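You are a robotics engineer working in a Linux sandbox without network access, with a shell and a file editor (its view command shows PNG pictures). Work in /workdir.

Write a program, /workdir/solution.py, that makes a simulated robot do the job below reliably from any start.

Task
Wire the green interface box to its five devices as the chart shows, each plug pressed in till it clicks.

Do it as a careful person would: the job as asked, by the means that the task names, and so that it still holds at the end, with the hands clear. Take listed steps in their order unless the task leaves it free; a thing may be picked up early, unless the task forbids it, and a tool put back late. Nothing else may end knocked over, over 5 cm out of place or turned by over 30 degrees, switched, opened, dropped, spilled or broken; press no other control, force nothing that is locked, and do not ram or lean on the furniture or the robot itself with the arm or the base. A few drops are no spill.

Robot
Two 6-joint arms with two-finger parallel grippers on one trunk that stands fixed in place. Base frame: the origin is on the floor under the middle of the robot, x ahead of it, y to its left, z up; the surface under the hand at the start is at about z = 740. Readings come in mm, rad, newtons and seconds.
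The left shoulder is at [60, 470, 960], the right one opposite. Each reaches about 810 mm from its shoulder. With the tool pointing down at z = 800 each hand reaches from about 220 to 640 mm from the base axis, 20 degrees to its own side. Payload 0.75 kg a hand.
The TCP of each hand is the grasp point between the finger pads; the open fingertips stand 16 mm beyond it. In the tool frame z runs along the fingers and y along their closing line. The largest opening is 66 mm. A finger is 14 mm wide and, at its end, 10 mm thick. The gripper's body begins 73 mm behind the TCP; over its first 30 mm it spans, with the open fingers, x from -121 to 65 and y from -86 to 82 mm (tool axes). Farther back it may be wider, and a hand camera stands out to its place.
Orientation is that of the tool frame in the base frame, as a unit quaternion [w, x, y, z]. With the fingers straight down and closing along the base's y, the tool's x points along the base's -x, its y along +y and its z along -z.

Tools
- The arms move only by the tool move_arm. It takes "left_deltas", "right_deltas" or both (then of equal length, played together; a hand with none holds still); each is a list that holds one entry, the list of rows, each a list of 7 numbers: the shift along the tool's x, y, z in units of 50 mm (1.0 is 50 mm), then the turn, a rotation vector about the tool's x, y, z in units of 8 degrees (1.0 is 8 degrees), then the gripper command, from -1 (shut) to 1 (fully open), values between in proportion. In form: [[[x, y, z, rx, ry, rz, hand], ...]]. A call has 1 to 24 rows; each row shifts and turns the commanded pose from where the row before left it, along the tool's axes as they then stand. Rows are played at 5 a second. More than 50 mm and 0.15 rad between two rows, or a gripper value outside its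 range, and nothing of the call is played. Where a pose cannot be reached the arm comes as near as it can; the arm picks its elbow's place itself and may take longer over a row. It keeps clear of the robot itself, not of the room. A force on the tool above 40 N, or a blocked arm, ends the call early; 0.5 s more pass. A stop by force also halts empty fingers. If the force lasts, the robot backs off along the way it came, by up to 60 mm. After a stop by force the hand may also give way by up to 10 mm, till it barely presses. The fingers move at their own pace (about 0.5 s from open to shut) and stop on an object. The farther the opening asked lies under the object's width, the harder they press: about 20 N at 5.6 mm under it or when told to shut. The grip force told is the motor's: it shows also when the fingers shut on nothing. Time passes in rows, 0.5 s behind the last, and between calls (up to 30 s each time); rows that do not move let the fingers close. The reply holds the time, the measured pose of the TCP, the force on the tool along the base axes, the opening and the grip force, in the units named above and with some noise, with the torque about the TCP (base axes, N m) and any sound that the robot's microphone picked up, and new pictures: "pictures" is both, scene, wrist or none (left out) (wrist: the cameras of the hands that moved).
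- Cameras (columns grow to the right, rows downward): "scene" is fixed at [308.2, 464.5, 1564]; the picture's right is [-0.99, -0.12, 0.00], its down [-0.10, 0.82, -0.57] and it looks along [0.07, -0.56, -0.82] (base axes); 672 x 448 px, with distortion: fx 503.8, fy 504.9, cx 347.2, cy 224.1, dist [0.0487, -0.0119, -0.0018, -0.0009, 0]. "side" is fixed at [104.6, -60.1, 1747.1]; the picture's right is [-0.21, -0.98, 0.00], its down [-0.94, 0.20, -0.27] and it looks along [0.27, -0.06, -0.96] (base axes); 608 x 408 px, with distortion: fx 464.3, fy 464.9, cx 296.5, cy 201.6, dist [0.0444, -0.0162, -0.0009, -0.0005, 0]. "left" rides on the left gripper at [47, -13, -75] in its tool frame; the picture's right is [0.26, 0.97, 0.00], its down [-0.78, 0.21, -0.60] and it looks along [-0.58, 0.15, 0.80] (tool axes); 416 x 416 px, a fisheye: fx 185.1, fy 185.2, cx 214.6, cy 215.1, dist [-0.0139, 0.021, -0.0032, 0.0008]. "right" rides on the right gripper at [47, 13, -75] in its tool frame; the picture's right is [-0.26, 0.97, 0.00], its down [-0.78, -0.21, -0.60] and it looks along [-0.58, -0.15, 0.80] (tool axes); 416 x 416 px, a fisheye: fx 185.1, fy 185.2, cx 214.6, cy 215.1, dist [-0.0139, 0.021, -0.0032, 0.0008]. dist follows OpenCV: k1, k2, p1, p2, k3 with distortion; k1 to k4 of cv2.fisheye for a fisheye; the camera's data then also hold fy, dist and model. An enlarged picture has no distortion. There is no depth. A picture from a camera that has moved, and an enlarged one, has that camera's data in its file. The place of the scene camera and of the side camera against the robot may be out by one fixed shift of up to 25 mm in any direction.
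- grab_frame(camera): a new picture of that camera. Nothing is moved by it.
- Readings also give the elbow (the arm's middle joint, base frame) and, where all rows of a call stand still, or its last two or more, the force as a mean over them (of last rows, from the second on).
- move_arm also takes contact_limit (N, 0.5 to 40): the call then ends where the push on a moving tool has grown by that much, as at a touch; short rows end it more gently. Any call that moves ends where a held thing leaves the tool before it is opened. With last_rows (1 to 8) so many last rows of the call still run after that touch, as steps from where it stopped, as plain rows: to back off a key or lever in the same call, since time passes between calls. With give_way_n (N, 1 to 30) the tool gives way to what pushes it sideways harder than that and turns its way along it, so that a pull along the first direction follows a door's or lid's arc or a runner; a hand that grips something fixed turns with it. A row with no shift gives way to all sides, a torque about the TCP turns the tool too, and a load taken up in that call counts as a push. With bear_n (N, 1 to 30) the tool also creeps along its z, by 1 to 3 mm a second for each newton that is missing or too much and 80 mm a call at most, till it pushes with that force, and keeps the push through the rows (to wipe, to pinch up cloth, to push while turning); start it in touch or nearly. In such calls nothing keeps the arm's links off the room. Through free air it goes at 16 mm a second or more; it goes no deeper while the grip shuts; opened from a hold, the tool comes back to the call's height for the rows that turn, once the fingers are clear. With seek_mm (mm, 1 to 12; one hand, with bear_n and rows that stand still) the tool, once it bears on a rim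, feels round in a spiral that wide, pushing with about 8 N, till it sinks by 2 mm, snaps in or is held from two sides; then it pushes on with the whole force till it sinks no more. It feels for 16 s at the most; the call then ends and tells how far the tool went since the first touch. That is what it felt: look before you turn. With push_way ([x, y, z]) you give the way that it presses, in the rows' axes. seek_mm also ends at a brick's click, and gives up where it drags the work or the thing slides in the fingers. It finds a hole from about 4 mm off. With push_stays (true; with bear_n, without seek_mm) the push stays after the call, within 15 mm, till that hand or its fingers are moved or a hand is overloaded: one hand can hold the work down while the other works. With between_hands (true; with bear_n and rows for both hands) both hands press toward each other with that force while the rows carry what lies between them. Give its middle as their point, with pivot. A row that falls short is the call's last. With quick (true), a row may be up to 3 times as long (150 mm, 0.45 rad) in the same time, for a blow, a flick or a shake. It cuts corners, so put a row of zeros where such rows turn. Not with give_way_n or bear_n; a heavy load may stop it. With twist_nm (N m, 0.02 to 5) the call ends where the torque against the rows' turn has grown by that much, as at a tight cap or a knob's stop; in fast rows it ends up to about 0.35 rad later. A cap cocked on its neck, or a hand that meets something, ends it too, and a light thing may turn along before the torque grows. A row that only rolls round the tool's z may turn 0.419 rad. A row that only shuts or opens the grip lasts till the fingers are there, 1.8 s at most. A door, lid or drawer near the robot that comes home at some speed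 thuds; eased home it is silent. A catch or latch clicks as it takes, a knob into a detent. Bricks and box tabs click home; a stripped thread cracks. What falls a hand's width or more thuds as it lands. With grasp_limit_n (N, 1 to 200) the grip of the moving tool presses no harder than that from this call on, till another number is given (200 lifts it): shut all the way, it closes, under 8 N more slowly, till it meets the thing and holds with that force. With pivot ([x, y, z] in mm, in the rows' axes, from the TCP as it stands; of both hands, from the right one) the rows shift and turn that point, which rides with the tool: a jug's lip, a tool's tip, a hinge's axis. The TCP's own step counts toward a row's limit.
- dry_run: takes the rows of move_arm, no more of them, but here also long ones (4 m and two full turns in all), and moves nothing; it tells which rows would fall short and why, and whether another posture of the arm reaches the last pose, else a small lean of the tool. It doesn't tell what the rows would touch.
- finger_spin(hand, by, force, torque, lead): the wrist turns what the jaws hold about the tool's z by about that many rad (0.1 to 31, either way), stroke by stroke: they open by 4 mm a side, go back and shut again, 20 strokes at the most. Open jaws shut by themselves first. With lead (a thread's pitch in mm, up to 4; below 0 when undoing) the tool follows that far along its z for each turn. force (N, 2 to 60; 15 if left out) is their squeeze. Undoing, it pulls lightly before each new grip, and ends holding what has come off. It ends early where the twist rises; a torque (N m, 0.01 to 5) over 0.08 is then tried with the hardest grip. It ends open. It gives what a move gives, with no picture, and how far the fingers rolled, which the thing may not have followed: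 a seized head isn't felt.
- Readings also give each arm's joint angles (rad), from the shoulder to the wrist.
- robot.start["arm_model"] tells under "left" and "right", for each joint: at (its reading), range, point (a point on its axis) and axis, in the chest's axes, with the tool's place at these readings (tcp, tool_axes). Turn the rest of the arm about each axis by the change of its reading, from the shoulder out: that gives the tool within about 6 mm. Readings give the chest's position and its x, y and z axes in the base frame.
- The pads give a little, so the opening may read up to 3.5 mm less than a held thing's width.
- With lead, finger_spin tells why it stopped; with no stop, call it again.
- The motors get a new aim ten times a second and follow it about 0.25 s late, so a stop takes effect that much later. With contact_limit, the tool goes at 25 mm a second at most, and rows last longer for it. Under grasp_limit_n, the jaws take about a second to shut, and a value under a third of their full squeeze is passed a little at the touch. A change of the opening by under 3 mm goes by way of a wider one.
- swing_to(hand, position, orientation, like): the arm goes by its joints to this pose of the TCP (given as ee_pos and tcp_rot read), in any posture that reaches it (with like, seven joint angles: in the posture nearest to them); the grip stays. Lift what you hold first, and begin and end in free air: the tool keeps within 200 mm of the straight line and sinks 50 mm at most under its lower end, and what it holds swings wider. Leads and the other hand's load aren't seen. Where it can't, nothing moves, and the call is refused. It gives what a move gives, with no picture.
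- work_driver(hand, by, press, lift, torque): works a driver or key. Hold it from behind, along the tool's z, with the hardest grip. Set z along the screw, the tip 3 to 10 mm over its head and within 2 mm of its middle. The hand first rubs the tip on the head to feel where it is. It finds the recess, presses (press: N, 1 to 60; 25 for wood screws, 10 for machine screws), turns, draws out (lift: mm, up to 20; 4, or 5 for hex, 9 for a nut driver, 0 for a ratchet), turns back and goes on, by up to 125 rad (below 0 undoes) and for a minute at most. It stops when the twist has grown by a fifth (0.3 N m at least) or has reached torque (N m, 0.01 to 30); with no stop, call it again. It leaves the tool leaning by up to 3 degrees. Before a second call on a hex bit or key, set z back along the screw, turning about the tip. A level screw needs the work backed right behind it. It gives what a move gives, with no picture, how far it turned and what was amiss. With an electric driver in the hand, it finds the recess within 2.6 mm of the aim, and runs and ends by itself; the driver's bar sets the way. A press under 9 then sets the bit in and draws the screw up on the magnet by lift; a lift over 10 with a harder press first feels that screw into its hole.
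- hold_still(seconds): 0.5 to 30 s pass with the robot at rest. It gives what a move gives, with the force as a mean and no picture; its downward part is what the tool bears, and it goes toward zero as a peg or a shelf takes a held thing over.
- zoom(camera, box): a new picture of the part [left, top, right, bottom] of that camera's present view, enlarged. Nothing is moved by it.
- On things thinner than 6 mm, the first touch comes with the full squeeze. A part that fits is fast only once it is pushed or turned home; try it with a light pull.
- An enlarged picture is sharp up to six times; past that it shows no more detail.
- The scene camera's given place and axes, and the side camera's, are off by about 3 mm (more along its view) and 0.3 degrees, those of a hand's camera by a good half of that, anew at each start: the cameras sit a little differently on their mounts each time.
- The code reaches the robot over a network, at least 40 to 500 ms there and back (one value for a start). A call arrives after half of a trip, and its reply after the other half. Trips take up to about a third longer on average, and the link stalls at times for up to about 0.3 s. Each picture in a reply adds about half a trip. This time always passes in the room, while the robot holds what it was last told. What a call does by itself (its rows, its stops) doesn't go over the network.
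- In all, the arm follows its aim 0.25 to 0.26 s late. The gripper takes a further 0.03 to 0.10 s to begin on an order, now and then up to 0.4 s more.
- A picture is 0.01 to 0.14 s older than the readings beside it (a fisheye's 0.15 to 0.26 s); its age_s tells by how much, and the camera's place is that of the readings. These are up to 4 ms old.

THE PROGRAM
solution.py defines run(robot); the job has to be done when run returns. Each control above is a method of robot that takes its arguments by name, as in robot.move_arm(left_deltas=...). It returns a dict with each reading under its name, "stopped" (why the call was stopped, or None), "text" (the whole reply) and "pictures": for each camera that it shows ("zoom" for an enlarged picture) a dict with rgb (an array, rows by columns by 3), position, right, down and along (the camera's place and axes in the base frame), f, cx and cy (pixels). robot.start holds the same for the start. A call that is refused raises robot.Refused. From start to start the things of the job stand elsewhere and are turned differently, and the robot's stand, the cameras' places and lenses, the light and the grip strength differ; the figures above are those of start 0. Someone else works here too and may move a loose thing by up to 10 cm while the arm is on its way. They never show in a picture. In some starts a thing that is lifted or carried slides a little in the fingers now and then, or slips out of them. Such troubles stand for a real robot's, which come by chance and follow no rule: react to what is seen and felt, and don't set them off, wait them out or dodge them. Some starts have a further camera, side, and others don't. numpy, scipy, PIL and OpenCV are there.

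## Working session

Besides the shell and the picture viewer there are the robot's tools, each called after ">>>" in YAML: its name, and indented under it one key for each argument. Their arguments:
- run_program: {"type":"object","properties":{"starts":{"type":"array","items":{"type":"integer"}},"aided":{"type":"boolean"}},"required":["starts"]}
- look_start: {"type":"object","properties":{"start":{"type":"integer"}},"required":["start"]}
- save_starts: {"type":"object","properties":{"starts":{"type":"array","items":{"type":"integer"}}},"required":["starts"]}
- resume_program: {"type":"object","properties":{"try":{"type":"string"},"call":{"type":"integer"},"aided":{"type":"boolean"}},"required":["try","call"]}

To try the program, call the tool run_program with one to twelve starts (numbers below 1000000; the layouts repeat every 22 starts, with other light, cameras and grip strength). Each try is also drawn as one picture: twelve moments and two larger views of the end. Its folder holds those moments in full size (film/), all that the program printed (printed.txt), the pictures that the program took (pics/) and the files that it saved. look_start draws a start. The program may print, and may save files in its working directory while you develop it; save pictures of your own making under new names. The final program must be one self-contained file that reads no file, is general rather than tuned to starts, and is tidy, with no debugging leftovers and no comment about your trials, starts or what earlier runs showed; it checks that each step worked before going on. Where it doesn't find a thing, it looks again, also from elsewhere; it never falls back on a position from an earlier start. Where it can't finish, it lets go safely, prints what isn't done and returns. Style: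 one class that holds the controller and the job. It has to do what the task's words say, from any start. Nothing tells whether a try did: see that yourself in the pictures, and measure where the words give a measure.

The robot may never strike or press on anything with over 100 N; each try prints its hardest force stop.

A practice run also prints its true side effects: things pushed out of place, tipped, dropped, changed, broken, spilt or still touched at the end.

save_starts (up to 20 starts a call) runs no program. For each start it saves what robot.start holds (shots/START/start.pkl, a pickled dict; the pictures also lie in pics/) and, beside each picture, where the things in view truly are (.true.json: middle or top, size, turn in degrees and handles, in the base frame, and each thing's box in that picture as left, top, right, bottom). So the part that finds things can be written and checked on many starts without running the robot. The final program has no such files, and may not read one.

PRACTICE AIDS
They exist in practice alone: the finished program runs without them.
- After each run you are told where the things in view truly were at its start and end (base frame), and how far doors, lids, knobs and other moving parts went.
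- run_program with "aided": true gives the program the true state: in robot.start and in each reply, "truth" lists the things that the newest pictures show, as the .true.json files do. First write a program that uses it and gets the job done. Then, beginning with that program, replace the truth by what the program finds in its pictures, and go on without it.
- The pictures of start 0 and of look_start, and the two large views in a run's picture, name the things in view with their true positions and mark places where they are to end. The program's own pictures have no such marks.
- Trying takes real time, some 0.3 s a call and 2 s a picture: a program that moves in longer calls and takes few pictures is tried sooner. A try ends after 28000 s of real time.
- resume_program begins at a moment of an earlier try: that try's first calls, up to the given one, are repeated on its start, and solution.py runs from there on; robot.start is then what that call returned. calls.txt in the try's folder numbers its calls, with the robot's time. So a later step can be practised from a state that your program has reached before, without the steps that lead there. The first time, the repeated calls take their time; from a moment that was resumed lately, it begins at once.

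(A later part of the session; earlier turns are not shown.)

```bash
cd /workdir; cat src/a_geometry.py; cat src/z_dev.py
```

```text
"""Wire the green interface box to its five devices as the chart shows.

Each plug is taken off the bench with the fingers leaning toward its tip, so that the hand's camera
sees the nose. It is turned upright, led into its socket by sight and pressed till it clicks.
Lengths are in mm and angles in rad; a pose is a 4 x 4 matrix in the base frame.
"""
from contextlib import suppress
from itertools import combinations, permutations, product
from operator import itemgetter

import cv2
import numpy as np
from numpy.linalg import inv, norm
from scipy.optimize import least_squares
from scipy.spatial.distance import cdist
from scipy.spatial.transform import Rotation

BENCH = 740.0
UP = np.array([0.0, 0.0, 1.0])
SIDE = {'left': 1, 'right': -1}
DEG = np.pi / 180
cost_of = itemgetter(0)

# The arms. Joint vectors leave out the readings' third entry, which never moves.
JOINT_LOW = np.array([-3.054, -1.815, 0.035, -3.054, -1.833, -3.054])
JOINT_HIGH = np.array([3.054, 1.222, 3.107, 3.054, 2.199, 3.054])
STIFFNESS = np.array([140, 230, 200, 45, 130, 20]) * 1e3    # N mm / rad
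DEAD_BAND = np.array([10, 26, 15, 8, 4, 12]) * 1e-3         # command lost to friction at a reversal
ZERO_ERROR = np.array([0.8, 0.6, 0.6, 3, 2.5, 3.5]) * DEG   # how far a joint's reading may be out
LEVER = np.array([600, 600, 450, 150, 220, 40])             # rough travel of a held plug per rad
STAND_FRONT = 173.0                                         # the arms keep their hands ahead of this x
HAND_OUTLINE = np.array(                                    # finger roots, rail, camera and housing, tool frame
    [(x, y, z) for x in (-16, 0, 16) for y, z in ((30, -25), (-30, -25), (40, -45), (-40, -45))]
    + [(x, y, -73) for x in (-22, 0, 22) for y in np.linspace(-86, 86, 13)]
    + [(x, y, z) for x, z in ((45, -73), (65, -73), (-60, -80), (-80, -80), (-100, -84), (-121, -88)) for y in (-22, 0, 22)])

# A plug: distances from the tip and radii. A socket: a metal ring round a dark hole.
NOSE_END, COLLAR_END, BODY_END, TAIL_END = 11.2, 22.2, 42.5, 53.0
NOSE_RADIUS, COLLAR_RADIUS, BODY_RADIUS, TAIL_RADIUS = 4.15, 7.5, 7.35, 4.2
GRIP_AT = 33.0
PAD_REACH = 10.5                                # how far beyond the TCP the axis of a held plug lies
TILTS_TO_PLUG = (27, 21)                        # degrees that the fingers slant toward the tip
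TILTS_TO_MOVE = (27, 18, 9, 0, -9, -18, -27)
CLICKS = {'snap', 'click'}
RING_RADIUS, HOLE_RADIUS, RING_HEIGHT = 10.9, 4.6, 2.8
LEAD_SPAN = 550.0                               # from one plug's tip to where the other is gripped, laid out
ARCH_SPAN, ARCH_HEIGHT = 380.0, 145.0           # the same with one end plugged in; the rise with both
PORT_PITCH = 44.0
PORTS = [f'port {number}' for number in range(1, 6)]
SOCKET_HEIGHT = {'gas valve': 65, 'wire sensor': 50, 'flow switch': 55, 'crash sensor': 51,
                 'warning lamp': 37, **dict.fromkeys(PORTS, 59)}

SIGN_COLOUR = {'gas valve': 'black', 'wire sensor': 'blue', 'flow switch': 'white', 'crash sensor': 'red',
               'warning lamp': 'orange'}
HUE = {'red': (0, 16), 'orange': (33, 12), 'yellow': (55, 18), 'green': (135, 32), 'blue': (218, 32)}
TINT = {'red': (1, -.5, -.5), 'yellow': (.5, .5, -1), 'blue': (-.8, -.2, 1), 'green': (-.7, 1, -.3),
        'black': (-.33, -.33, -.33)}


# ---------------------------------------------------------------- geometry

def unit(v):
    return np.asarray(v, float) / max(norm(v), 1e-9)


def flat(v):
    return np.array([v[0], v[1], 0.0])


def across(v, axis):
    """The part of a vector that is square to an axis."""
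    return v - axis * (v @ axis)


def heading(angle):
    return np.array([np.cos(angle), np.sin(angle), 0.0])


def angle_between(a, b):
    return np.arctan2(norm(np.cross(a, b)), np.dot(a, b))


def ramp(value, zero, one):
    return np.clip((value - zero) / (one - zero), 0, 1)


def rotation(vector):
    return Rotation.from_rotvec(vector).as_matrix()


def rotation_vector(matrix):
    return Rotation.from_matrix(matrix).as_rotvec()


def align(a, b):
    """The smallest rotation that turns direction a into direction b."""
    return rotation(unit(np.cross(a, b)) * angle_between(a, b))


def about_y(angle):
    c, s = np.cos(angle), np.sin(angle)
    return np.array([[c, 0, s], [0, 1, 0], [-s, 0, c]])


def about_z(angle):
    c, s = np.cos(angle), np.sin(angle)
    return np.array([[c, -s, 0], [s, c, 0], [0, 0, 1]])


def pose(turn, position):
    out = np.eye(4)
    out[:3, :3], out[:3, 3] = turn, position
    return out


def shifted(frame, shift):
    return pose(frame[:3, :3], frame[:3, 3] + shift)


def place(frame, points):
    return points @ frame[:3, :3].T + frame[:3, 3]


def facing(yaw, dip):
    """Tool axes with the fingers pointing `dip` below the level heading `yaw`, the camera beneath."""
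    return about_z(yaw) @ about_y(np.pi / 2 + dip)


def usual_hold(tilt):
    """The tip and the axis, in tool axes, of a plug that was taken with the fingers so tilted."""
    axis = np.array([np.cos(tilt), 0, np.sin(tilt)])
    return GRIP_AT * axis + PAD_REACH * UP, axis


def tilt_of(held):
    return np.arctan2(held[1][2], held[1][0])


def forward(hand, q):
    sign = -SIDE[hand]
    swivel = about_z(sign * q[0])
    forearm = swivel @ about_y(q[1] + q[2])
    wrist = [60, 470 * SIDE[hand], 960] + swivel @ about_y(q[1]) @ [60, 0, 300] + 300 * forearm[:, 2]
    tool = forearm @ about_z(sign * q[3]) @ about_y(q[4]) @ about_z(sign * q[5])
    return pose(tool, wrist + 199.7 * tool[:, 2])


def postures(hand, tool):
    """Joint angles for a tool pose, with the wrist bent either way. Too far, the arm is stretched."""
    sign = -SIDE[hand]
    wrist = tool[:3, 3] - 199.7 * tool[:3, 2] - [60, 470 * SIDE[hand], 960]
    upper, crank = np.hypot(60, 300), np.arctan2(60, 300)
    bend = np.arccos(np.clip((wrist @ wrist - upper ** 2 - 300 ** 2) / (600 * upper), -1, 1))
    swivel = np.arctan2(wrist[1], wrist[0])
    lean = np.arctan2(norm(wrist[:2]), wrist[2]) - np.arctan2(300 * np.sin(bend), upper + 300 * np.cos(bend))
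    m = (about_z(swivel) @ about_y(lean + bend)).T @ tool[:3, :3]
    return [np.array([sign * swivel, lean - crank, bend + crank, sign * np.arctan2(way * m[1, 2], way * m[0, 2]),
                      way * np.arccos(np.clip(m[2, 2], -1, 1)), sign * np.arctan2(way * m[2, 1], -way * m[2, 0])])
            for way in (1, -1)]


def posture_near(hand, tool, q):
    return min(postures(hand, tool), key=lambda other: abs(other - q).sum())


def yaw_of(tool):
    """The heading of a tool that stands as `facing` gives it."""
    return np.arctan2(-tool[0, 1], tool[1, 1])


def jacobian(hand, q):
    """Travel of the TCP per rad of each joint, 3 x 6."""
    here = forward(hand, q)[:3, 3]
    return np.array([(forward(hand, q + step)[:3, 3] - here) / 1e-4 for step in np.eye(6) * 1e-4]).T




# ================= development wrapper =================
import pickle as _pk, time as _time, traceback as _tb, os as _os
np.set_printoptions(precision=1, suppress=True, linewidth=200)
_LOG = []; _N = [0, 0]; _OUT = open('dev.txt', 'w')
def say(*a): print(_N[0], *a, file=_OUT, flush=True)
def _wrap(name, show):
    f = globals()[name]
    def g(picture, *a, **k):
        r = f(picture, *a, **k); n = picture.get('n')
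        args = [x for x in a if not callable(x)]
        _LOG.append((name, n, args, r, camera_pose(picture))); say('   ', name, f'#{n}', show(args, r)); return r
    globals()[name] = g
_wrap('fit_plug', lambda a, r: f'q{r[2]:.2f} at {r[0]} d{r[0]-a[1]} turn {angle_between(r[1],a[2])/DEG:.1f} pitch {np.arcsin(r[1][2])/DEG:.0f}')
_wrap('fit_ring', lambda a, r: f'q{r[2]:.2f} at {r[0]} d{r[0]-a[0]} n{r[1][:2]/DEG}')
_wrap('find_socket_again', lambda a, r: ' '.join(str((p-a[1][a[0]])[:2]) for p in r))
_wrap('find_plugs', lambda a, r: ' '.join(f'{c[:3]}{p[0]*100:.0f}({p[1][0]:.0f},{p[1][1]:.0f},{np.arctan2(p[2][1],p[2][0])/DEG:.0f})' for c in r for p in r[c]))
_wrap('find_sockets', lambda a, r: ' '.join(f'{k[0]+k[-1]}{v[0]*100:.0f}({v[1][0]:.0f},{v[1][1]:.0f})' for k, v in r.items()))
_wrap('read_chart', lambda a, r: len(r))
_trace = trace_lead
def trace_lead(pictures, colour, *a):
    r = _trace(pictures, colour, *a); _LOG.append(('trace', pictures[0]['n'], colour, a, r, [(p['n'], camera_pose(p)) for p in pictures])); return r
class Dev(Wiring):
    def call(self, control, **k):
        _N[0] += 1; r = super().call(control, **k)
        for p in r.get('pictures', {}).values(): p['n'] = _N[1]; _N[1] += 1
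        hs = [k['hand']] if 'hand' in k else [h for h in SIDE if h + '_deltas' in k]
        extra = [l for l in r['text'].split('\n') if not (l.split(':')[0] in r and l.startswith(('left', 'right', 'chest', 'clock'))) and not l.startswith('stops so far')]
        for h in hs:
            say(control[:4], h[0], 'p', forward(h, self.joints(h))[:3, 3], 'F', np.round(r[h + '_contact_force']).astype(int).tolist(), 'w', r[h + '_gripper_width'], *extra)
            _LOG.append(('move', _N[0], h, {a: b for a, b in r.items() if a.startswith(h) or a == 'clock'}, self.aim[h].copy()))
        if 'pop' in r['text']: say('NOTE pop')
        if 'thud' in r['text']: say('NOTE thud')
        return r
    def steer(self, goal, pace=15.0, touching=False):
        hand = self.hand; q = self.joints(hand); t = posture_near(hand, goal, q); way = self.way[hand].copy()
        super().steer(goal, pace, touching); q1 = self.joints(hand); tip = self.held[0] if hand in self.holds else np.zeros(3)
        miss = place(self.tool(), tip) - place(goal, tip)
        _LOG.append(('steer', _N[0], hand, q, t, q1, self.command(hand), touching, way, miss)); say('      miss', miss)
    def gauge(self, colour, *a):
        r = super().gauge(colour, *a); ac, hh = self.tip_offset(*r); ax = self.tool()[:3, :3] @ self.held[1]
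        say('      GAUGE across', ac[:2], f'h {hh:.1f} tilt', (np.cross(ax, -r[1]) / DEG)[:2], 'held', self.held[0], f'{np.arctan2(self.held[1][2], self.held[1][0])/DEG:.1f}'); return r
    def calibrate(self, p):
        r = super().calibrate(p); say('ZERO', self.zero['left'] / DEG, self.zero['right'] / DEG); return r
    def prepare(self):
        if not RESUME: super().prepare()
    def save(self):
        _pk.dump({k: v for k, v in self.__dict__.items() if k != 'robot'}, open(f'state_{_N[0]}.pkl', 'wb')); _pk.dump(_LOG, open('log.pkl', 'wb'))
    def next_lead(self, colours):
        self.save(); say('CONNECT', f"t={self.state['clock']:.0f}")
        try: c = super().next_lead(colours)
        except RuntimeError as e: say('SETBACK', e); raise
        say('LEAD', c); _LOG.append(('courses', _N[0], dict(self.courses), dict(self.loose)))
        if SURVEY: raise KeyboardInterrupt
        return c
    def hidden_length(self, colour):
        r = super().hidden_length(colour)
        if r: say('HIDDEN', f'{colour[:3]}{r:.0f}')
        return r
    def sink(self, *a):
        r = super().sink(*a); say('SANK', f'{r:.1f}'); return r
    def study_chart(self):
        super().study_chart(); say('CHART', self.leads)
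        if [c[:3] + p[-1] + d[0] for c, (p, d) in self.leads.items()] != ['red1c', 'yel2g', 'blu3w', 'bla4w', 'gre5f']: say('NOTE wrong chart')
    def connect(self, colour):
        try: return super().connect(colour)
        except RuntimeError as e: say('SETBACK', e); raise
    def check_plugs(self, *a):
        self.save(); say('CONNECT check'); return super().check_plugs(*a)
    def pick(self, hand, colour, plug, grasp):
        say('PICK', hand, colour, plug[1][:2], f'{np.arctan2(plug[2][1], plug[2][0])/DEG:.0f}', 'cost %.1f' % grasp[0], grasp[2]); super().pick(hand, colour, plug, grasp)
        say('PICKED', self.held[0], f'{np.arctan2(self.held[1][2], self.held[1][0])/DEG:.1f}', 'w', self.state[hand + '_gripper_width'])
    def measure_lying(self, colour, tip, direction, spread):
        if spread[0] == 2 and self.misses[-1] is not getattr(self, 'said', None):
            self.said = self.misses[-1]; say('STYLE', 't%.0fl%.0fs%.0f' % tuple(np.array(self.misses[-1][2]) / DEG))
        return super().measure_lying(colour, tip, direction, spread)
    def press(self, *a):
        super().press(*a); say('PRESSED', self.clicked())
    def lay_down(self, *a, **k):
        say('LAY', self.hand, *a, k)
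        try: super().lay_down(*a, **k)
        except RuntimeError as e: say('NOTE', e); raise
    def insert(self, hand, colour, name, yaw):
        say('INSERT', hand, f'{yaw/DEG:.0f}', name)
        try: super().insert(hand, colour, name, yaw)
        except RuntimeError as e: say('SETBACK', e); raise
        say('SEATED', name, 'bias', self.bias[self.hand][-1:])
def run(robot):
    t0 = _time.time()
    if RESUME:
        w = Dev.__new__(Dev); w.robot = robot; w.phantoms = []; w.__dict__.update(_pk.load(open(f'/workdir/runs/{RESUME[0]}/state_{RESUME[1]}.pkl', 'rb'))); _N[0] = RESUME[1]
    else: w = Dev(robot)
    try:
        w.work()
    except KeyboardInterrupt: pass
    except Exception as e:
        say('CRASH', _tb.format_exc()); print('FAILED', repr(e)[:150])
    finally:
        _pk.dump(_LOG, open('log.pkl', 'wb')); print(len(w.plugged), 'plugged; setbacks', sum(w.setbacks.values()), f'real {_time.time()-t0:.0f}s')
```

```bash
cd /workdir; cat src/b_vision.py
```

```text
# ---------------------------------------------------------------- finding things in a picture

def project(picture, points):
    rays = points - picture['position']
    x, y, z = rays @ picture['right'], rays @ picture['down'], rays @ picture['along']
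    k = picture.get('dist')
    if picture.get('model') == 'fisheye':
        radius = np.hypot(x, y) + 1e-9
        angle = np.arctan2(radius, z)
        scale = angle * np.polyval([*k[::-1], 1], angle ** 2) / radius
    elif k is not None:
        scale = np.polyval([k[1], k[0], 1], (x * x + y * y) / z ** 2) / z
    else:
        scale = 1 / z
    return np.stack([picture['cx'] + picture['f'] * x * scale,
                     picture['cy'] + picture.get('fy', picture['f']) * y * scale], -1)


def camera_pose(picture):
    axes = np.array([picture['right'], picture['down'], picture['along']]).T
    return pose(Rotation.from_matrix(axes).as_matrix(), picture['position'])


def taken_from(picture, camera):
    """The same picture with its camera at another pose."""
    return dict(picture, right=camera[:3, 0], down=camera[:3, 1], along=camera[:3, 2], position=camera[:3, 3])


def sample(image, pixels):
    maps = pixels.astype(np.float32).reshape(-1, pixels.shape[-2], 2)
    values = cv2.remap(image, maps[..., 0], maps[..., 1], cv2.INTER_LINEAR, borderMode=cv2.BORDER_REPLICATE)
    return values.reshape(pixels.shape[:-1] + image.shape[2:])


def inside(picture, pixels):
    rows, columns = picture['rgb'].shape[:2]
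    return ((pixels > 1) & (pixels < [columns - 2, rows - 2])).all(-1)


def onto_level(eye, point, height):
    """Where the line of sight through a point meets a level plane."""
    return eye + (point - eye) * (height - eye[2]) / (point[2] - eye[2])


def view_of(picture, points):
    """The colours at a grid of points, and which of them are in view."""
    pixels, rays = project(picture, points), points - picture['position']
    seen = (rays @ picture['along'] > 0.47 * norm(rays, axis=2)) & inside(picture, pixels)
    return sample(picture['rgb'].astype(np.float32), pixels), seen


def top_view(picture, centre, half, step):
    """A level patch as if seen from above: its points, their colours and which are in view."""
    xs, ys = (centre[i] + np.arange(-half[i], half[i], step) for i in (0, 1))
    points = np.stack(np.broadcast_arrays(xs[:, None], ys[None], centre[2]), -1)
    return points, *view_of(picture, points)


def grey_of(pixels):
    """The colour of the pale, dull background, against which all other colours are judged."""
    level = pixels.mean(1)
    pale = pixels[(level >= 0.6 * np.percentile(level, 90)) & (pixels.min(1) >= 0.6 * pixels.max(1))]
    return np.median(pale if len(pale) else pixels, 0)


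def colour_maps(image, grey):
    """For each colour name, how well each pixel bears it out (0 to 1)."""
    relative = ((image + 4) / (grey + 4)).astype(np.float32)
    hue, saturation, value = np.moveaxis(cv2.cvtColor(relative, cv2.COLOR_RGB2HSV), 2, 0)
    vivid = ramp(saturation, 0.2, 0.45) * ramp(value, 0.15, 0.3)
    maps = {name: vivid * ramp(abs((hue - middle + 180) % 360 - 180), 1.3 * width, 0.8 * width)
            for name, (middle, width) in HUE.items()}
    maps['black'] = ramp(value, 0.72, 0.45) * np.maximum(ramp(saturation, 0.5, 0.3), ramp(value, 0.3, 0.15))
    maps['dark'] = ramp(value, 0.85, 0.5) * np.maximum(ramp(saturation, 0.6, 0.4), ramp(value, 0.35, 0.2))
    maps['white'] = ramp(value, 0.7, 0.95) * ramp(saturation, 0.4, 0.25)
    return maps


def peaks(score, apart, least):
    """Indices of the local maxima of a map, best first."""
    top = (score >= cv2.dilate(score, np.ones((2 * apart + 1,) * 2))) & (score > least)
    return sorted(zip(*np.nonzero(top)), key=lambda index: -score[index])


def round_about(image, radius, count=8):
    """Copies of an image, each holding the values at one spot on a circle round every pixel."""
    turns = np.arange(count) * 2 * np.pi / count
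    return np.array([np.roll(image, (round(radius * np.cos(t)), round(radius * np.sin(t))), (0, 1)) for t in turns])


def ring_map(image, seen):
    """How much each pixel of a top view (1 mm a pixel) looks like the hole of a free socket."""
    grey = cv2.GaussianBlur(image.mean(2), (0, 0), 1.0)
    ring = np.sort(round_about(grey, 7.7, 12), 0)
    even = ramp(ring[1] / (ring[-2] + 1), 0.35, 0.7)
    hole = np.maximum(grey, round_about(grey, 2).mean(0))
    return np.maximum(ring[1] - hole, 0) / (ring[1] + 30) * even * round_about(seen, 10).all(0)


def find_sockets(picture, centre, half):
    """The free sockets in a picture, told apart by what surrounds them: name -> (score, place)."""
    points, image, seen = top_view(picture, centre, half, 1.0)
    if seen.sum() < 1000:
        return {}
    score, maps = ring_map(image, seen), colour_maps(image, grey_of(image[seen]))
    rings = peaks(score, 10, 0.2)[:25]
    rim = {name: np.sort(round_about(maps[name], 14, 12), 0)[3:].mean(0) for name in ('red', 'blue', 'black', 'white')}
    pale = [ring for ring in rings if rim['white'][ring] > 0.5]
    found = dict(zip(PORTS, port_row(pale, score)))

    def area(values, ring, ahead, aside):
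        row, column = ring
        return values[max(row + ahead[0], 0):row + ahead[1], max(column - aside, 0):column + aside].sum()

    brass = np.maximum(maps['orange'], maps['yellow'])
    for ring in rings:
        dome = area(maps['orange'], ring, (10, 100), 70) > 500
        looks = {'crash sensor': rim['red'][ring], 'wire sensor': rim['blue'][ring],
                 'warning lamp' if dome else 'gas valve': rim['black'][ring]}
        name = max(looks, key=looks.get)
        if looks[name] > 0.4 and (name != 'gas valve' or area(brass, ring, (-60, 25), 35) > 15):
            found.setdefault(name, ring)
    for ring in pale:
        apart = abs(np.array(list(found.values())).reshape(-1, 2) - ring)
        in_row = ((apart[:, 0] < 22) & (apart[:, 1] < 140)).any() and (apart.max(1) > 60).all()
        if in_row and score[ring] > 0.28 and area(brass, ring, (-60, 0), 35) > 15:
            found.setdefault('flow switch', ring)
    return {name: (score[ring], onto_level(picture['position'], points[ring], BENCH + SOCKET_HEIGHT[name]))
            for name, ring in found.items()}


def find_socket_again(picture, name, row, plugged):
    """Likely places of one socket, judged also by the pattern it forms with its neighbours.

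    row: the expected places of those sockets; plugged: the colours of the plugs that sit in some.
    """
    reach, middle, eye = 55, row[name], picture['position']
    _, image, seen = top_view(picture, middle, (130, 250), 1.0)
    if seen.sum() < 1000:
        return []
    rings, maps = ring_map(image, seen), colour_maps(image, grey_of(image[seen]))
    seen = round_about(seen, 10).all(0)

    def around(values, point):
        spot = (onto_level(eye, point, middle[2]) - middle)[:2] + [130, 250]
        return cv2.getRectSubPix(values.astype(np.float32), (2 * reach,) * 2, tuple(spot[::-1] - 0.5))

    rays = top_view(picture, middle, (reach, reach), 1.0)[0] - eye
    nearest = eye + rays * (rays @ (middle - eye) / (rays ** 2).sum(2))[..., None]
    own = around(rings, middle)
    total = np.minimum(own, 0.4) * 2.5 - (norm(nearest - middle, axis=2) / 25) ** 2
    for other, point in row.items():
        if other in plugged:
            point, evidence = point + 20 * UP, cv2.blur(maps[plugged[other]], (9, 9))
        else:
            evidence = np.minimum(rings, 0.4) * 2.5
        if other != name:
            total += around((cv2.dilate(evidence, np.ones((13, 13))) - 0.4) * seen, point)
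    spots = sorted(peaks(own, 4, 0.08), key=lambda spot: -total[spot] - own[spot])
    return [nearest[spot] for spot in spots if total[spot] > total[spots[0]] - 0.8][:3]


def port_row(rings, score):
    """The five evenly spaced rings that stand out best, from left to right as the robot sees them."""
    best, best_score = [], 0
    for first in rings:
        for last in rings:
            span = np.subtract(last, first)
            if abs(norm(span) / (4 * PORT_PITCH) - 1) < 0.2 and span[1] < -abs(span[0]):
                slots = first + np.outer(np.arange(5) / 4, span)
                gaps = norm(slots[:, None] - np.array(rings), axis=2)
                row = [rings[i] for i in gaps.argmin(1)]
                weakest = min(score[ring] for ring in row)
                if gaps.min(1).max() < 6 and weakest > best_score:
                    best, best_score = row, weakest
    return best


def find_plugs(picture, colours, centre, half, step=1.5):
    """Plugs lying at about the height of `centre`: colour -> [(score, tip, direction)], best first."""
    points, image, seen = top_view(picture, centre, half, step)
    found = {colour: [] for colour in colours}
    if seen.sum() < 500:
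        return found
    maps = colour_maps(image, grey_of(image[seen]))
    maps['yellow'] = np.maximum(maps['yellow'], 0.7 * maps['orange'])
    pad = int(45 / step)
    turns = np.arange(0, 360, 7.5) * DEG
    cos, sin = np.cos(turns) / step, np.sin(turns) / step

    def padded(values):
        return np.pad(cv2.GaussianBlur((values * seen).astype(np.float32), (0, 0), 1.2 / step), pad)

    def at(values, spots):
        return np.mean([values[pad + rows[:, None] + np.rint(s * cos - t * sin).astype(int),
                               pad + columns[:, None] + np.rint(s * sin + t * cos).astype(int)] for s, t in spots], 0)

    dark = padded(maps['dark'])
    for colour in colours:
        body, other = padded(maps[colour]), padded(1 - maps[colour])
        rows, columns = np.nonzero(cv2.blur(maps[colour] * seen, (int(12 / step),) * 2) > 0.6)
        if not len(rows):
            continue
        collar = [(16, -3), (16, 0), (16, 3)]
        score = (at(body, [(s, t) for s in (-9, -3, 3, 8) for t in (-4.5, 0, 4.5)])
                 * np.minimum(*(at(other, [(s, t) for s in (-12, -4, 4, 11)]) for t in (12, -12)))
                 * at(other, collar) * (1 - 0.5 * at(dark, collar))
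                 * (0.25 + 0.75 * at(dark, [(25, 0), (27, 0), (29, 0)]))
                 * (1 - 0.6 * at(dark, [(39, 0), (28, 10), (28, -10)]))
                 * (0.5 + 0.5 * at(body, [(-15, 0), (-24, 0)])))
        best = score.max(1)
        while best.max() > 0.15 and len(found[colour]) < 4:
            i = best.argmax()
            direction = heading(turns[score[i].argmax()])
            found[colour].append((float(best[i]), points[rows[i], columns[i]] + 32.5 * direction, direction))
            best[np.hypot(rows - rows[i], columns - columns[i]) * step < 25] = 0
    return found


def trace_lead(pictures, colour, start, end, reach):
    """The smoothest line between two points that keeps to a lead's colour, and how well that shows along it."""
    line, offsets = np.linspace(start, end, int(norm(end - start) / 1.5) + 2), np.arange(-reach, reach + 1.0)
    line[:, 2] = BENCH + 4
    grid = line[:, None] + np.outer(offsets, unit(np.cross(UP, end - start)))
    evidence, closest = np.zeros(grid.shape[:2]), np.full(grid.shape[:2], np.inf)
    for picture in pictures:
        image, seen = view_of(picture, grid)
        distance = np.where(seen, norm(line - picture['position'], axis=1)[:, None], np.inf)
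        if (distance < closest).any():
            values = cv2.blur(colour_maps(image, grey_of(image[seen]))[colour], (3, 1))
            evidence, closest = np.where(distance < closest, values, evidence), np.minimum(distance, closest)
    pinned, bending = (offsets / 6) ** 2, 0.08 * (offsets[:, None] - offsets) ** 2
    total, sources = -pinned, []
    for row in evidence:
        sources.append((total - bending).argmax(1))
        total = (total - bending).max(1) + row
    path = [(total - pinned).argmax()]
    for source in sources[:0:-1]:
        path.append(source[path[-1]])
    chosen = np.arange(len(line)), path[::-1]
    return grid[chosen], evidence[chosen]


def gaps_to(points, others):
    """For each point, how far it is from the nearest of the others, seen from above."""
    return cdist(points[:, :2], others[:, :2]).min(1)


def read_chart(picture, centre):
    """The chart's rows from the top down as (colour of the line, device at its end); none if they are unclear."""
    slant = np.array([np.sin(0.4), 0, np.cos(0.4)])
    points = centre + np.arange(180, -240, -1.5)[:, None, None] * slant + np.outer(np.arange(420, -420, -1.5), [0, 1, 0])
    image, seen = view_of(picture, points)
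    maps, lines = colour_maps(image, grey_of(image[seen])), {}
    for colour in TINT:
        mask = ((maps[colour] > 0.4) & seen).astype(np.uint8)
        thick = cv2.dilate(cv2.erode(mask, np.ones((13, 3))), np.ones((17, 5)))
        count, labels = cv2.connectedComponents(cv2.morphologyEx(mask * (1 - thick), cv2.MORPH_OPEN, np.ones((1, 15))))
        lines[colour] = []
        for label in range(1, count):
            rows, columns = np.nonzero(labels == label)
            if 50 < np.ptp(columns) < 150:
                lines[colour].append((columns.min(), columns.max(), rows[columns > columns.max() - 8].mean()))
    best, best_score = [], 0.4
    for choice in product(*lines.values()):
        starts, ends, rows = np.array(sorted(choice, key=itemgetter(2))).T
        steps = np.diff(rows)
        if steps.min() > max(0.75 * steps.max(), 15) and max(np.ptp(np.diff(starts)), np.ptp(np.diff(ends))) < 25:
            colours = sorted(lines, key=lambda colour: dict(zip(lines, choice))[colour][2])
            signs = [{device: cv2.getRectSubPix(maps[colour], (7, 7), (end + 10, row)).mean()
                      for device, colour in SIGN_COLOUR.items()} for end, row in zip(ends, rows)]
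            for devices in permutations(SIGN_COLOUR):
                score = min(sign[device] for sign, device in zip(signs, devices))
                if score > best_score:
                    best, best_score = list(zip(colours, devices)), score
    return best


# ---------------------------------------------------------------- measuring things by their edges
# An outline is (points, tangents, tints): a tint is the colour change expected across the edge,
# toward its left, or zeros where any change will do.

def seen_from(axis, toward):
    """Two directions across an axis, the first one facing the viewer."""
    front = unit(across(toward, axis))
    return front, np.cross(axis, front)


def arc(centre, front, side, radius, turns, tint):
    turns = np.asarray(turns)[:, None]
    return (centre + radius * (front * np.cos(turns) + side * np.sin(turns)),
            side * np.cos(turns) - front * np.sin(turns), np.tile(tint, (len(turns), 1)))


def plug_outline(tip, axis, eye, colour):
    tint, dark, anything = np.array(TINT[colour]), np.array(TINT['black']), np.zeros(3)
    front, side = seen_from(axis, eye - tip)
    parts = []
    for start, end, r0, r1, count, key in ((1.5, NOSE_END - 1.5, NOSE_RADIUS, NOSE_RADIUS, 10, dark),
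                                           (NOSE_END + 1, COLLAR_END - 1, COLLAR_RADIUS, COLLAR_RADIUS, 6, anything),
                                           (COLLAR_END + 2, BODY_END - 1, BODY_RADIUS, BODY_RADIUS, 8, tint),
                                           (BODY_END, TAIL_END, BODY_RADIUS, TAIL_RADIUS, 6, tint)):
        share = (np.arange(count)[:, None] + 0.5) / count
        near = np.clip((r0 + (r1 - r0) * ((tip - eye) @ axis - start) / (end - start)) / ((eye - tip) @ front), -.9, .9)
        for way in (1, -1):
            out = front * near + way * side * np.sqrt(1 - near ** 2)
            line = out * (r1 - r0) - axis * (end - start)
            parts.append((tip - start * axis + r0 * out + share * line,
                          np.tile(way * unit(line), (count, 1)), np.tile(key, (count, 1))))
    for at, radius, turns, key in ((0, NOSE_RADIUS - 0.7, np.linspace(-1.1, 1.1, 6), dark),
                                   (NOSE_END, COLLAR_RADIUS - 0.3, np.linspace(-.45, .45, 6), -dark),
                                   (NOSE_END, COLLAR_RADIUS - 0.3, [-1.15, -.95, -.75, .75, .95, 1.15], anything),
                                   (COLLAR_END, COLLAR_RADIUS, np.linspace(-1.2, 1.2, 14), tint),
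                                   (TAIL_END, TAIL_RADIUS, np.linspace(-1.1, 1.1, 4), anything)):
        parts.append(arc(tip - at * axis, front, side, radius, turns, key))
    return [np.vstack(column) for column in zip(*parts)]


def ring_outline(centre, normal, eye):
    front, side = seen_from(normal, eye - centre)
    turns, anything = np.arange(40) * np.pi / 20, np.zeros(3)
    parts = [arc(centre, front, side, RING_RADIUS, turns, anything),
             arc(centre, front, side, HOLE_RADIUS, turns[::2], anything),
             arc(centre - RING_HEIGHT * normal, front, side, RING_RADIUS, np.linspace(-1.3, 1.3, 14), anything)]
    return [np.vstack(column) for column in zip(*parts)]


def behind_plug(points, eye, tip, axis):
    """Which points a plug hides from the eye."""
    along = np.arange(0, TAIL_END, 1.5)
    balls = tip - np.outer(along, axis) - eye
    rays = (points - eye) / norm(points - eye, axis=1, keepdims=True)
    depth = rays @ balls.T
    gap = np.sqrt(np.maximum((balls ** 2).sum(1) - depth ** 2, 0))
    radius = np.where(along < NOSE_END + 3, NOSE_RADIUS, COLLAR_RADIUS) + 0.7
    return ((gap < radius) & (along > 1) & (depth < norm(points - eye, axis=1)[:, None] + 3)).any(1)


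def edge_strength(picture, pixels, normals, tints, blur):
    cache = picture.setdefault('gradients', {})
    if blur not in cache:
        tone = cv2.GaussianBlur(np.sqrt(picture['rgb'].astype(np.float32) + 12), (0, 0), blur)
        cache[blur] = [cv2.Sobel(tone, cv2.CV_32F, i, 1 - i, borderType=cv2.BORDER_REPLICATE)
                       * (2.5 * np.hypot(blur, 0.7) / 8) for i in (1, 0)]
    gx, gy = (sample(gradient, pixels) for gradient in cache[blur])
    nx, ny = normals[:, :1].astype(np.float32), normals[:, 1:].astype(np.float32)
    normal, along = gx * nx + gy * ny, gx * ny - gy * nx
    size = np.sqrt((normal ** 2).mean(-1))
    squareness = size ** 2 / (size ** 2 + 2 * (along ** 2).mean(-1) + 1e-6)
    strength = np.where(tints.any(1), (normal * tints.astype(np.float32)).sum(-1), size)
    return np.maximum(strength, 0) * squareness * inside(picture, pixels)


def linearised(picture, outline, x):
    """An outline in the picture: pixels, normals, tangents, tints, and pixels per unit of x."""
    points, tangents, tints = outline(x)
    pixels = project(picture, points)
    tangents = project(picture, points + 0.2 * tangents) - pixels
    tangents /= norm(tangents, axis=1, keepdims=True) + 1e-9
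    slopes = np.stack([(project(picture, outline(x + step)[0]) - pixels) / 0.01 for step in np.eye(len(x)) * 0.01])
    return pixels, np.c_[-tangents[:, 1], tangents[:, 0]], tangents, tints, slopes


def rough_fits(picture, outline, spread, keep=4):
    """A few distinct guesses for the outline's parameters, by a random search from coarse to fine."""
    random = np.random.default_rng(0)
    pixels, normals, _, tints, slopes = linearised(picture, outline, 0 * spread)
    outward = (slopes * normals).sum(2)
    metric = outward @ outward.T / len(pixels)
    guesses = random.normal(size=(3000, len(spread))) * spread
    for blur in (4, 2, 1.2):
        if blur < 4:
            scatter = inv(metric / (1.2 * blur) ** 2 + np.diag((0.6 * spread) ** -2))
            noise = random.multivariate_normal(0 * spread, scatter, 39 * len(guesses))
            guesses = np.vstack([guesses, np.repeat(guesses, 39, 0) + noise])
        strength = edge_strength(picture, pixels + np.tensordot(guesses, slopes, 1), normals, tints, blur)
        score = (strength / (strength + 0.5)).mean(1) - 0.004 * ((guesses / spread) ** 2).sum(1)
        guesses = guesses[np.argsort(-score)[:40]]
    kept = []
    for guess in guesses:
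        if len(kept) < keep and all((guess - other) @ metric @ (guess - other) > 4 for other in kept):
            kept.append(guess)
    return kept


def refined_fit(picture, outline, x, spread):
    """Draw an outline onto the nearest edges. Gives its parameters and the share of it borne out."""
    for reach in (4, 3, 2, 2):
        pixels, normals, tangents, tints, slopes = linearised(picture, outline, x)
        slopes, offsets = (slopes * normals).sum(2).T, np.arange(-reach - 0.5, reach + 0.6, 0.5)
        profile = sum(edge_strength(picture, pixels + normals * offsets[:, None, None] + k * tangents,
                                    normals, tints, 0.9) for k in (-1.5, 0, 1.5)).T / 3
        middle = profile[:, 1:-1]
        merit = ((middle >= profile[:, 2:]) & (middle > profile[:, :-2])) * np.sqrt(middle)
        best = (merit * np.exp(-0.5 * (offsets[1:-1] / (0.8 * reach)) ** 2)).argmax(1) + 1
        before, top, after = (profile[np.arange(len(best)), best + k] for k in (-1, 0, 1))
        hit = merit.max(1) > 0
        miss = offsets[best] + hit * 0.25 * (before - after) / np.minimum(before - 2 * top + after, -1e-6)
        trust, change = hit * ramp(top, 0.08, 0.55), 0 * x
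        for scale in (0.6, 0.4, 0.3, 0.3):
            weight = trust / (1 + ((miss - slopes @ change) / (scale * reach)) ** 2) ** 2 / 0.5
            change = np.linalg.solve(slopes.T @ (slopes * weight[:, None]) + np.diag(spread ** -2),
                                     slopes.T @ (weight * miss) - x / spread ** 2)
        x = x + change
    return x, float(np.mean(trust * np.exp(-0.5 * ((miss - slopes @ change) / 0.8) ** 2)))


def fit_shape(picture, shape, point, axis, spread, pivot=0.0, visible=None):
    """Refine the place and axis of a round shape. Gives both, and the quality of the fit (0 to 1).

    spread: how far off they may be: across the line of sight, along it, and in degrees toward the
    viewer and sideways. The shape is taken to turn about a point `pivot` back along its axis.
    """
    eye, middle = picture['position'], point - pivot * axis
    sight = unit(middle - eye)
    front, side = seen_from(axis, -sight)
    shifts, turns = np.array([side, np.cross(sight, side), sight]), np.array([front, side]) * DEG
    spread = np.array([spread[0], *spread], float)

    def state(x):
        new_axis = unit(axis + x[3:] @ turns)
        return middle + x[:3] @ shifts + pivot * new_axis, new_axis

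    def outline(x):
        return [column[mask] for column in shape(*state(x), eye)]

    points = shape(point, axis, eye)[0]
    mask = inside(picture, project(picture, points)) & (visible(points) if visible else True)
    if mask.sum() < 20:
        return point, axis, 0.0
    fits = [refined_fit(picture, outline, guess, spread) for guess in rough_fits(picture, outline, spread)]
    x, quality = max(fits, key=lambda fit: fit[1] - 0.003 * ((fit[0] / spread) ** 2).sum())
    return *state(x), quality


def fit_plug(picture, colour, tip, axis, spread, visible=None):
    return fit_shape(picture, lambda *view: plug_outline(*view, colour), tip, axis, spread, 26.0, visible)


def fit_ring(picture, centre, normal, spread, visible=None):
    return fit_shape(picture, ring_outline, centre, normal, spread, 0.0, visible)
```

```bash
cd /workdir; grep -n "PRESSED False\|SETBACK\|NOTE" runs/026_start98/dev.txt | head; cat dev/show.sh; cat dev/t12.py
```

```text
195:137 PRESSED False
198:139 SETBACK the arm was stopped in row 7 (left hand): the held thing left the tool; the commanded pose is now the measured one
252:167 PRESSED False
347:242 SETBACK no hand can take the blue plug
377:287 SETBACK no hand can take the blue plug
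407:332 SETBACK no hand can take the blue plug
642:520 SETBACK no hand can take the blue plug
1322:997 SETBACK no hand can take the blue plug
1348:1034 SETBACK no hand can take the blue plug
1374:1071 SETBACK no hand can take the blue plug
#!/bin/bash
# show.sh run a b [width] [exclude]
awk -v a=$2 -v b=$3 '$1>=a && $1<=b' /workdir/runs/${1/_/_start}/dev.txt | grep -v -E "${5:-xxxx}" | sed 's/  */ /g; s/the readings are from.*//' | cut -c1-${4:-130}
import glob,re,sys,numpy as np
np.set_printoptions(precision=1,suppress=True,linewidth=200)
H=[];M=[];Fc=[];Ff=[];Fclick=[];pre=[];steps=[]
for d in sorted(sum((glob.glob(f'/workdir/runs/{a}*') for a in sys.argv[1:]),[])):
    mv=[]; g=[]
    for l in open(d+'/dev.txt'):
        m=re.match(r'\d+ move (\w) p \[(.*?)\] F \[(.*?)\]',l)
        if m: mv.append((np.array(m[2].split(),float),np.array(m[3].split(','),float)))
        m=re.search(r'GAUGE.* h (\S+)',l)
        if m: g.append(float(m[1]))
        if 'PRESSED True' in l: H.append(g[-1]); pre.append(g[-2]); Fclick.append(mv[-2][1][2])
        if 'PRESSED False' in l: M.append(g[-1])
        if ' SANK ' in l:
            for k in range(2,min(7,len(mv)-1)):
                dz=mv[-k-1][0][2]-mv[-k][0][2]
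                if 1.8<dz<5 and k>3: Ff.append(mv[-k][1][2])
            Fc.append(mv[-2][1][2])
P=lambda v:(len(v),np.percentile(v,[0,1,5,25,50,75,95,99,100]))
print('click h',*P(H)); print('h before',*P(pre)); print('miss h',np.sort(M)); print('F before click',*P(Fclick)); print('sink stop Fz',*P(Fc)); print('free Fz',*P(Ff))
```

```bash
cd /workdir; grep -n "SANK\|SETBACK\|NOTE" runs/026_start97/dev.txt | head -30; cat dev/t9.py
```

```text
93:84 SANK 2.4
121:101 SANK 3.1
278:208 SANK 10.3
289:214 SANK 7.6
316:232 SANK 6.8
323:236 SANK 5.6
488:346 SANK 0.7
512:361 SANK 5.8
707:458 SANK 5.4
750:500 SANK 3.8
849:577 SANK 8.7
856:581 SANK 9.9
858:582 SETBACK the arm was stopped in row 3 (left hand): the held thing left the tool; the commanded pose is now the measured one
913:634 SANK 7.4
936:646 SANK 5.6
966:664 SANK 3.0
1125:757 SANK 3.8
1151:773 SANK 3.7
import glob,re,sys,numpy as np
np.set_printoptions(precision=1,suppress=True,linewidth=200)
for d in sorted(sum((glob.glob(f'/workdir/runs/{a}*') for a in sys.argv[1:]),[])):
    mv=[]; out=[]
    for l in open(d+'/dev.txt'):
        m=re.match(r'\d+ move (\w) p \[(.*?)\] F \[(.*?)\]',l)
        if m: mv.append((np.array(m[2].split(),float),np.array(m[3].split(','),float)))
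        if ' SANK ' in l:
            P=np.array([p for p,f in mv[-4:-1]]); out.append('%s(%.1f,%.1f F%.0f)'%(l.split()[-1],*(-np.diff(P[:,2])),mv[-2][1][2]))
    print(d[-7:],' '.join(out))
```

```bash
cd /workdir/dev; ./show.sh 026_98 112 170 170 "fit_ring|fit_plug|miss"
```

```text
112 GAUGE across [0.9 0. ] h 14.0 tilt [-0.1 0.3] held [32.3 1.9 30.5] 23.4
113 move l p [523.5 250.9 839.7] F [-3, 4, 5] w 13.2
114 GAUGE across [ 1.1 -0.2] h 8.6 tilt [-0. -0.4] held [32.4 1.9 30.5] 23.1
115 move l p [522.6 249.7 835.8] F [2, -1, 4] w 13.2
116 GAUGE across [ 0.1 -1.1] h 4.7 tilt [ 0. -0.7] held [32.4 1.9 30.4] 23.1
117 move l p [521.9 252.9 832.8] F [0, -1, 2] w 13.2
118 GAUGE across [-2. 1.3] h 2.5 tilt [-0. -0.6] held [32.4 2. 30.4] 23.2
119 move l p [524.3 251.4 833.7] F [-7, 5, 3] w 13.2
120 GAUGE across [ 0.3 -0.2] h 3.2 tilt [0. 0.2] held [32.4 1.9 30.3] 23.7
121 move l p [524.3 251.5 829.7] F [-4, 2, 5] w 13.2
122 move l p [524.4 251.7 828.9] F [-4, 2, 6] w 13.2
123 move l p [524.3 251.5 828.3] F [-1, 1, 7] w 13.2
124 move l p [523.9 251.5 827.2] F [0, -1, 6] w 13.4
125 GAUGE across [0.2 0.1] h -3.1 tilt [0. 0.8] held [32.3 1.9 30.7] 24.2
126 move l p [523.6 251.5 825.3] F [0, 0, 7] w 13.4
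127 move l p [523.4 251.3 824.8] F [1, -1, 8] w 13.5
128 GAUGE across [0.3 0.3] h -5.5 tilt [-0.3 1.8] held [31.9 1.8 31.4] 25.2
129 move l p [523.3 251.1 823.6] F [-3, 2, 12] w 13.6
130 move l p [523.1 251.1 822.5] F [-2, 1, 13] w 13.6
131 move l p [522.5 251.1 819.8] F [-2, 0, 12] w 13.6
132 move l p [522.9 251.1 818.2] F [-3, 1, 14] w 13.6
133 move l p [523.3 251.2 817.6] F [-3, 1, 17] w 13.6
134 move l p [523.5 251.2 817.3] F [-2, 0, 17] w 13.6
135 move l p [523.6 251. 816.8] F [1, -4, 20] w 13.6
136 move l p [523.8 251. 816.7] F [0, 1, 22] w 13.6
137 move l p [523.8 250.9 816.6] F [1, -3, 24] w 13.6
137 PRESSED False
138 move l p [523.8 251.3 817.1] F [8, -5, -4] w 13.6
139 move l p [519.6 252. 842.9] F [2, -1, 1] w 0.1 stopped in row 7 (left hand): the held thing left the tool; the commanded pose is now the measured one
139 SETBACK the arm was stopped in row 7 (left hand): the held thing left the tool; the commanded pose is now the measured one
140 move l p [519.9 252.3 847.1] F [2, -1, -4] w 0.1
141 move l p [520. 252.2 847.4] F [2, -2, -5] w 27.1
142 move l p [493.8 245.8 868.8] F [7, -4, -6] w 27.1
143 move l p [420.7 236.2 934.4] F [4, -6, -5] w 27.1
144 swin l p [317.8 439.4 987.5] F [0, -1, -6] w 27.1
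145 INSERT right 12 port 3
146 find_socket_again #35 [-2.5 3. ]
148 move r p [540.9 -25.4 861.3] F [-8, -9, 3] w 13.4
149 GAUGE across [-2.9 0.9] h 28.6 tilt [ 0.1 -0.1] held [28.4 0.1 25. ] 28.6
150 move r p [545. -26.1 844.7] F [-7, -7, 4] w 13.4
151 GAUGE across [0.9 0.5] h 12.0 tilt [-0.6 -0.2] held [28.4 0.1 24.8] 28.6
152 move r p [545.1 -26.3 838.9] F [-2, -3, 3] w 13.4
153 GAUGE across [1.3 0.4] h 6.0 tilt [-0.7 -0.5] held [28.4 0.1 24.7] 28.6
154 move r p [543.6 -27.6 835.9] F [2, 2, 3] w 13.4
155 GAUGE across [-0.1 -1.2] h 3.4 tilt [-0.7 -0.4] held [28.3 0.1 24.7] 28.9
156 move r p [544.2 -25. 837. ] F [-1, -3, 3] w 13.4
157 GAUGE across [0.8 1.5] h 4.2 tilt [-1. -0.9] held [28.4 0.1 24.8] 28.6
158 move r p [542.7 -28. 833.4] F [8, 10, -7] w 13.4
159 GAUGE across [ 0.2 -1.3] h -0.2 tilt [-0.8 -1. ] held [28.5 0.2 24.6] 28.2
160 move r p [541.5 -26.6 833.7] F [-8, -10, 3] w 13.4
161 move r p [541.7 -25.6 833.3] F [-3, -6, 4] w 13.4
162 move r p [541.7 -25.6 833.3] F [2, 2, 6] w 13.4
163 move r p [541.6 -25.8 833.3] F [-4, -6, 8] w 13.4
164 GAUGE across [-0.5 1.1] h -0.2 tilt [-0.9 -1. ] held [28.6 0.2 24.6] 27.7
165 move r p [541.6 -25.9 833.3] F [-3, -5, 10] w 13.4
166 move r p [541.7 -26. 833.2] F [0, -1, 14] w 13.4
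167 GAUGE across [-0.4 1.1] h -0.2 tilt [-1.1 -0.9] held [28.6 0.2 24.5] 27.6
167 PRESSED False
168 move r p [541.6 -25.7 833.3] F [1, 2, -3] w 13.4
169 move r p [541.2 -26.7 846.7] F [8, 9, -8] w 13.4
170 GAUGE across [-2.6 -0.6] h 14.1 tilt [-0.7 -0.1] held [28.4 0.2 24.6] 28.7
```

```bash
cd /workdir/dev; ./show.sh 026_97 568 583 170 "fit_ring|fit_plug"; ./show.sh 026_97 200 216 170 "fit_ring|fit_plug"
```

```text
568 move l p [338.7 -23.4 807.6] F [-2, 4, 3] w 34.4
568 miss [ 3.4 2.2 -2. ]
568 STYLE t21l-8s-17
570 move l p [346.9 -18.9 778.2] F [1, -3, 2] w 34.4
570 miss [ 0.6 -0.4 0.9]
572 move l p [346.4 -19.7 770.2] F [-6, 14, 3] w 34.4
572 miss [-2.2 -2.1 0.7]
573 move l p [349.7 -19.4 769.3] F [6, -15, -4] w 34.4
573 miss [ 0.9 -1.9 0.4]
574 move l p [349.5 -16.8 766.5] F [0, -6, -3] w 34.4
574 miss [ 0.1 0.2 -0.5]
575 move l p [351.4 -16.6 764.9] F [-3, 4, 2] w 34.4
575 miss [ 1. -0.2 0.7]
576 move l p [351.3 -16.2 764.3] F [-2, 1, 5] w 34.4
576 miss [ 0.2 -0.3 2.1]
577 move l p [351.7 -18.6 766.8] F [5, -10, -2] w 34.4
577 SANK 8.7
578 move l p [351.4 -18.1 766.7] F [1, -1, -1] w 20.8
579 move l p [350.1 -17.8 766.4] F [4, -8, -4] w 20.8
579 miss [ 0.1 -1.1 0.8]
580 move l p [350.1 -17.3 766. ] F [6, -13, -3] w 20.8
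580 miss [-0.3 -0.9 2. ]
581 move l p [349.1 -17.7 767.4] F [-5, 12, 0] w 20.8
581 SANK 9.9
582 move l p [348.7 -23.1 774.8] F [2, -6, -1] w 0.4 stopped in row 3 (left hand): the held thing left the tool; the commanded pose is now the measured one
582 SETBACK the arm was stopped in row 3 (left hand): the held thing left the tool; the commanded pose is now the measured one
583 move l p [349.1 -25.1 781.5] F [0, 1, -5] w 0.4
200 move l p [242.4 128.3 805.5] F [2, -1, 3] w 53.5
200 miss [ 1.4 0.7 -0. ]
200 STYLE t27l8s50
202 move l p [225. 132.4 775.1] F [1, -2, 3] w 53.5
202 miss [-0.1 -0.6 0.7]
204 move l p [221.2 132.7 767.7] F [2, 0, 3] w 53.5
204 miss [-0.3 -0.8 0.4]
205 move l p [220.8 133.8 764.5] F [0, 0, 4] w 53.5
205 miss [ 0.2 -0. -0.9]
206 move l p [220.8 133.8 764.4] F [6, -7, -1] w 53.7
206 miss [ 1.6 -0.6 1.8]
207 move l p [221. 133.8 764.4] F [6, -3, 11] w 53.4
207 miss [ 1.9 -0.6 1.9]
208 move l p [221.4 134.1 765.5] F [-4, 5, 1] w 53.4
208 SANK 10.3
209 move l p [221.1 132.7 766.1] F [-3, 4, 1] w 20.6
210 move l p [221.3 132.4 765.2] F [0, 0, 6] w 20.7
210 miss [ 1. -1.6 0.3]
211 move l p [220.6 133. 763.2] F [2, -1, 4] w 20.6
211 miss [ 0.9 -1.2 -0.3]
212 move l p [219.8 134.4 762.1] F [5, -4, 8] w 20.7
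212 miss [ 1.1 -0.2 0.5]
213 move l p [219.8 134.5 762. ] F [7, -5, 10] w 20.6
213 miss [ 1.8 -0.4 1.8]
214 move l p [221.5 133.7 762.3] F [2, -3, -1] w 20.6
214 SANK 7.6
215 move l p [221. 133.3 762.4] F [1, 0, -1] w 13.4
216 move l p [222. 134.8 800.5] F [4, -4, -6] w 13.4
216 miss [ 1.1 1.7 -1.8]
```

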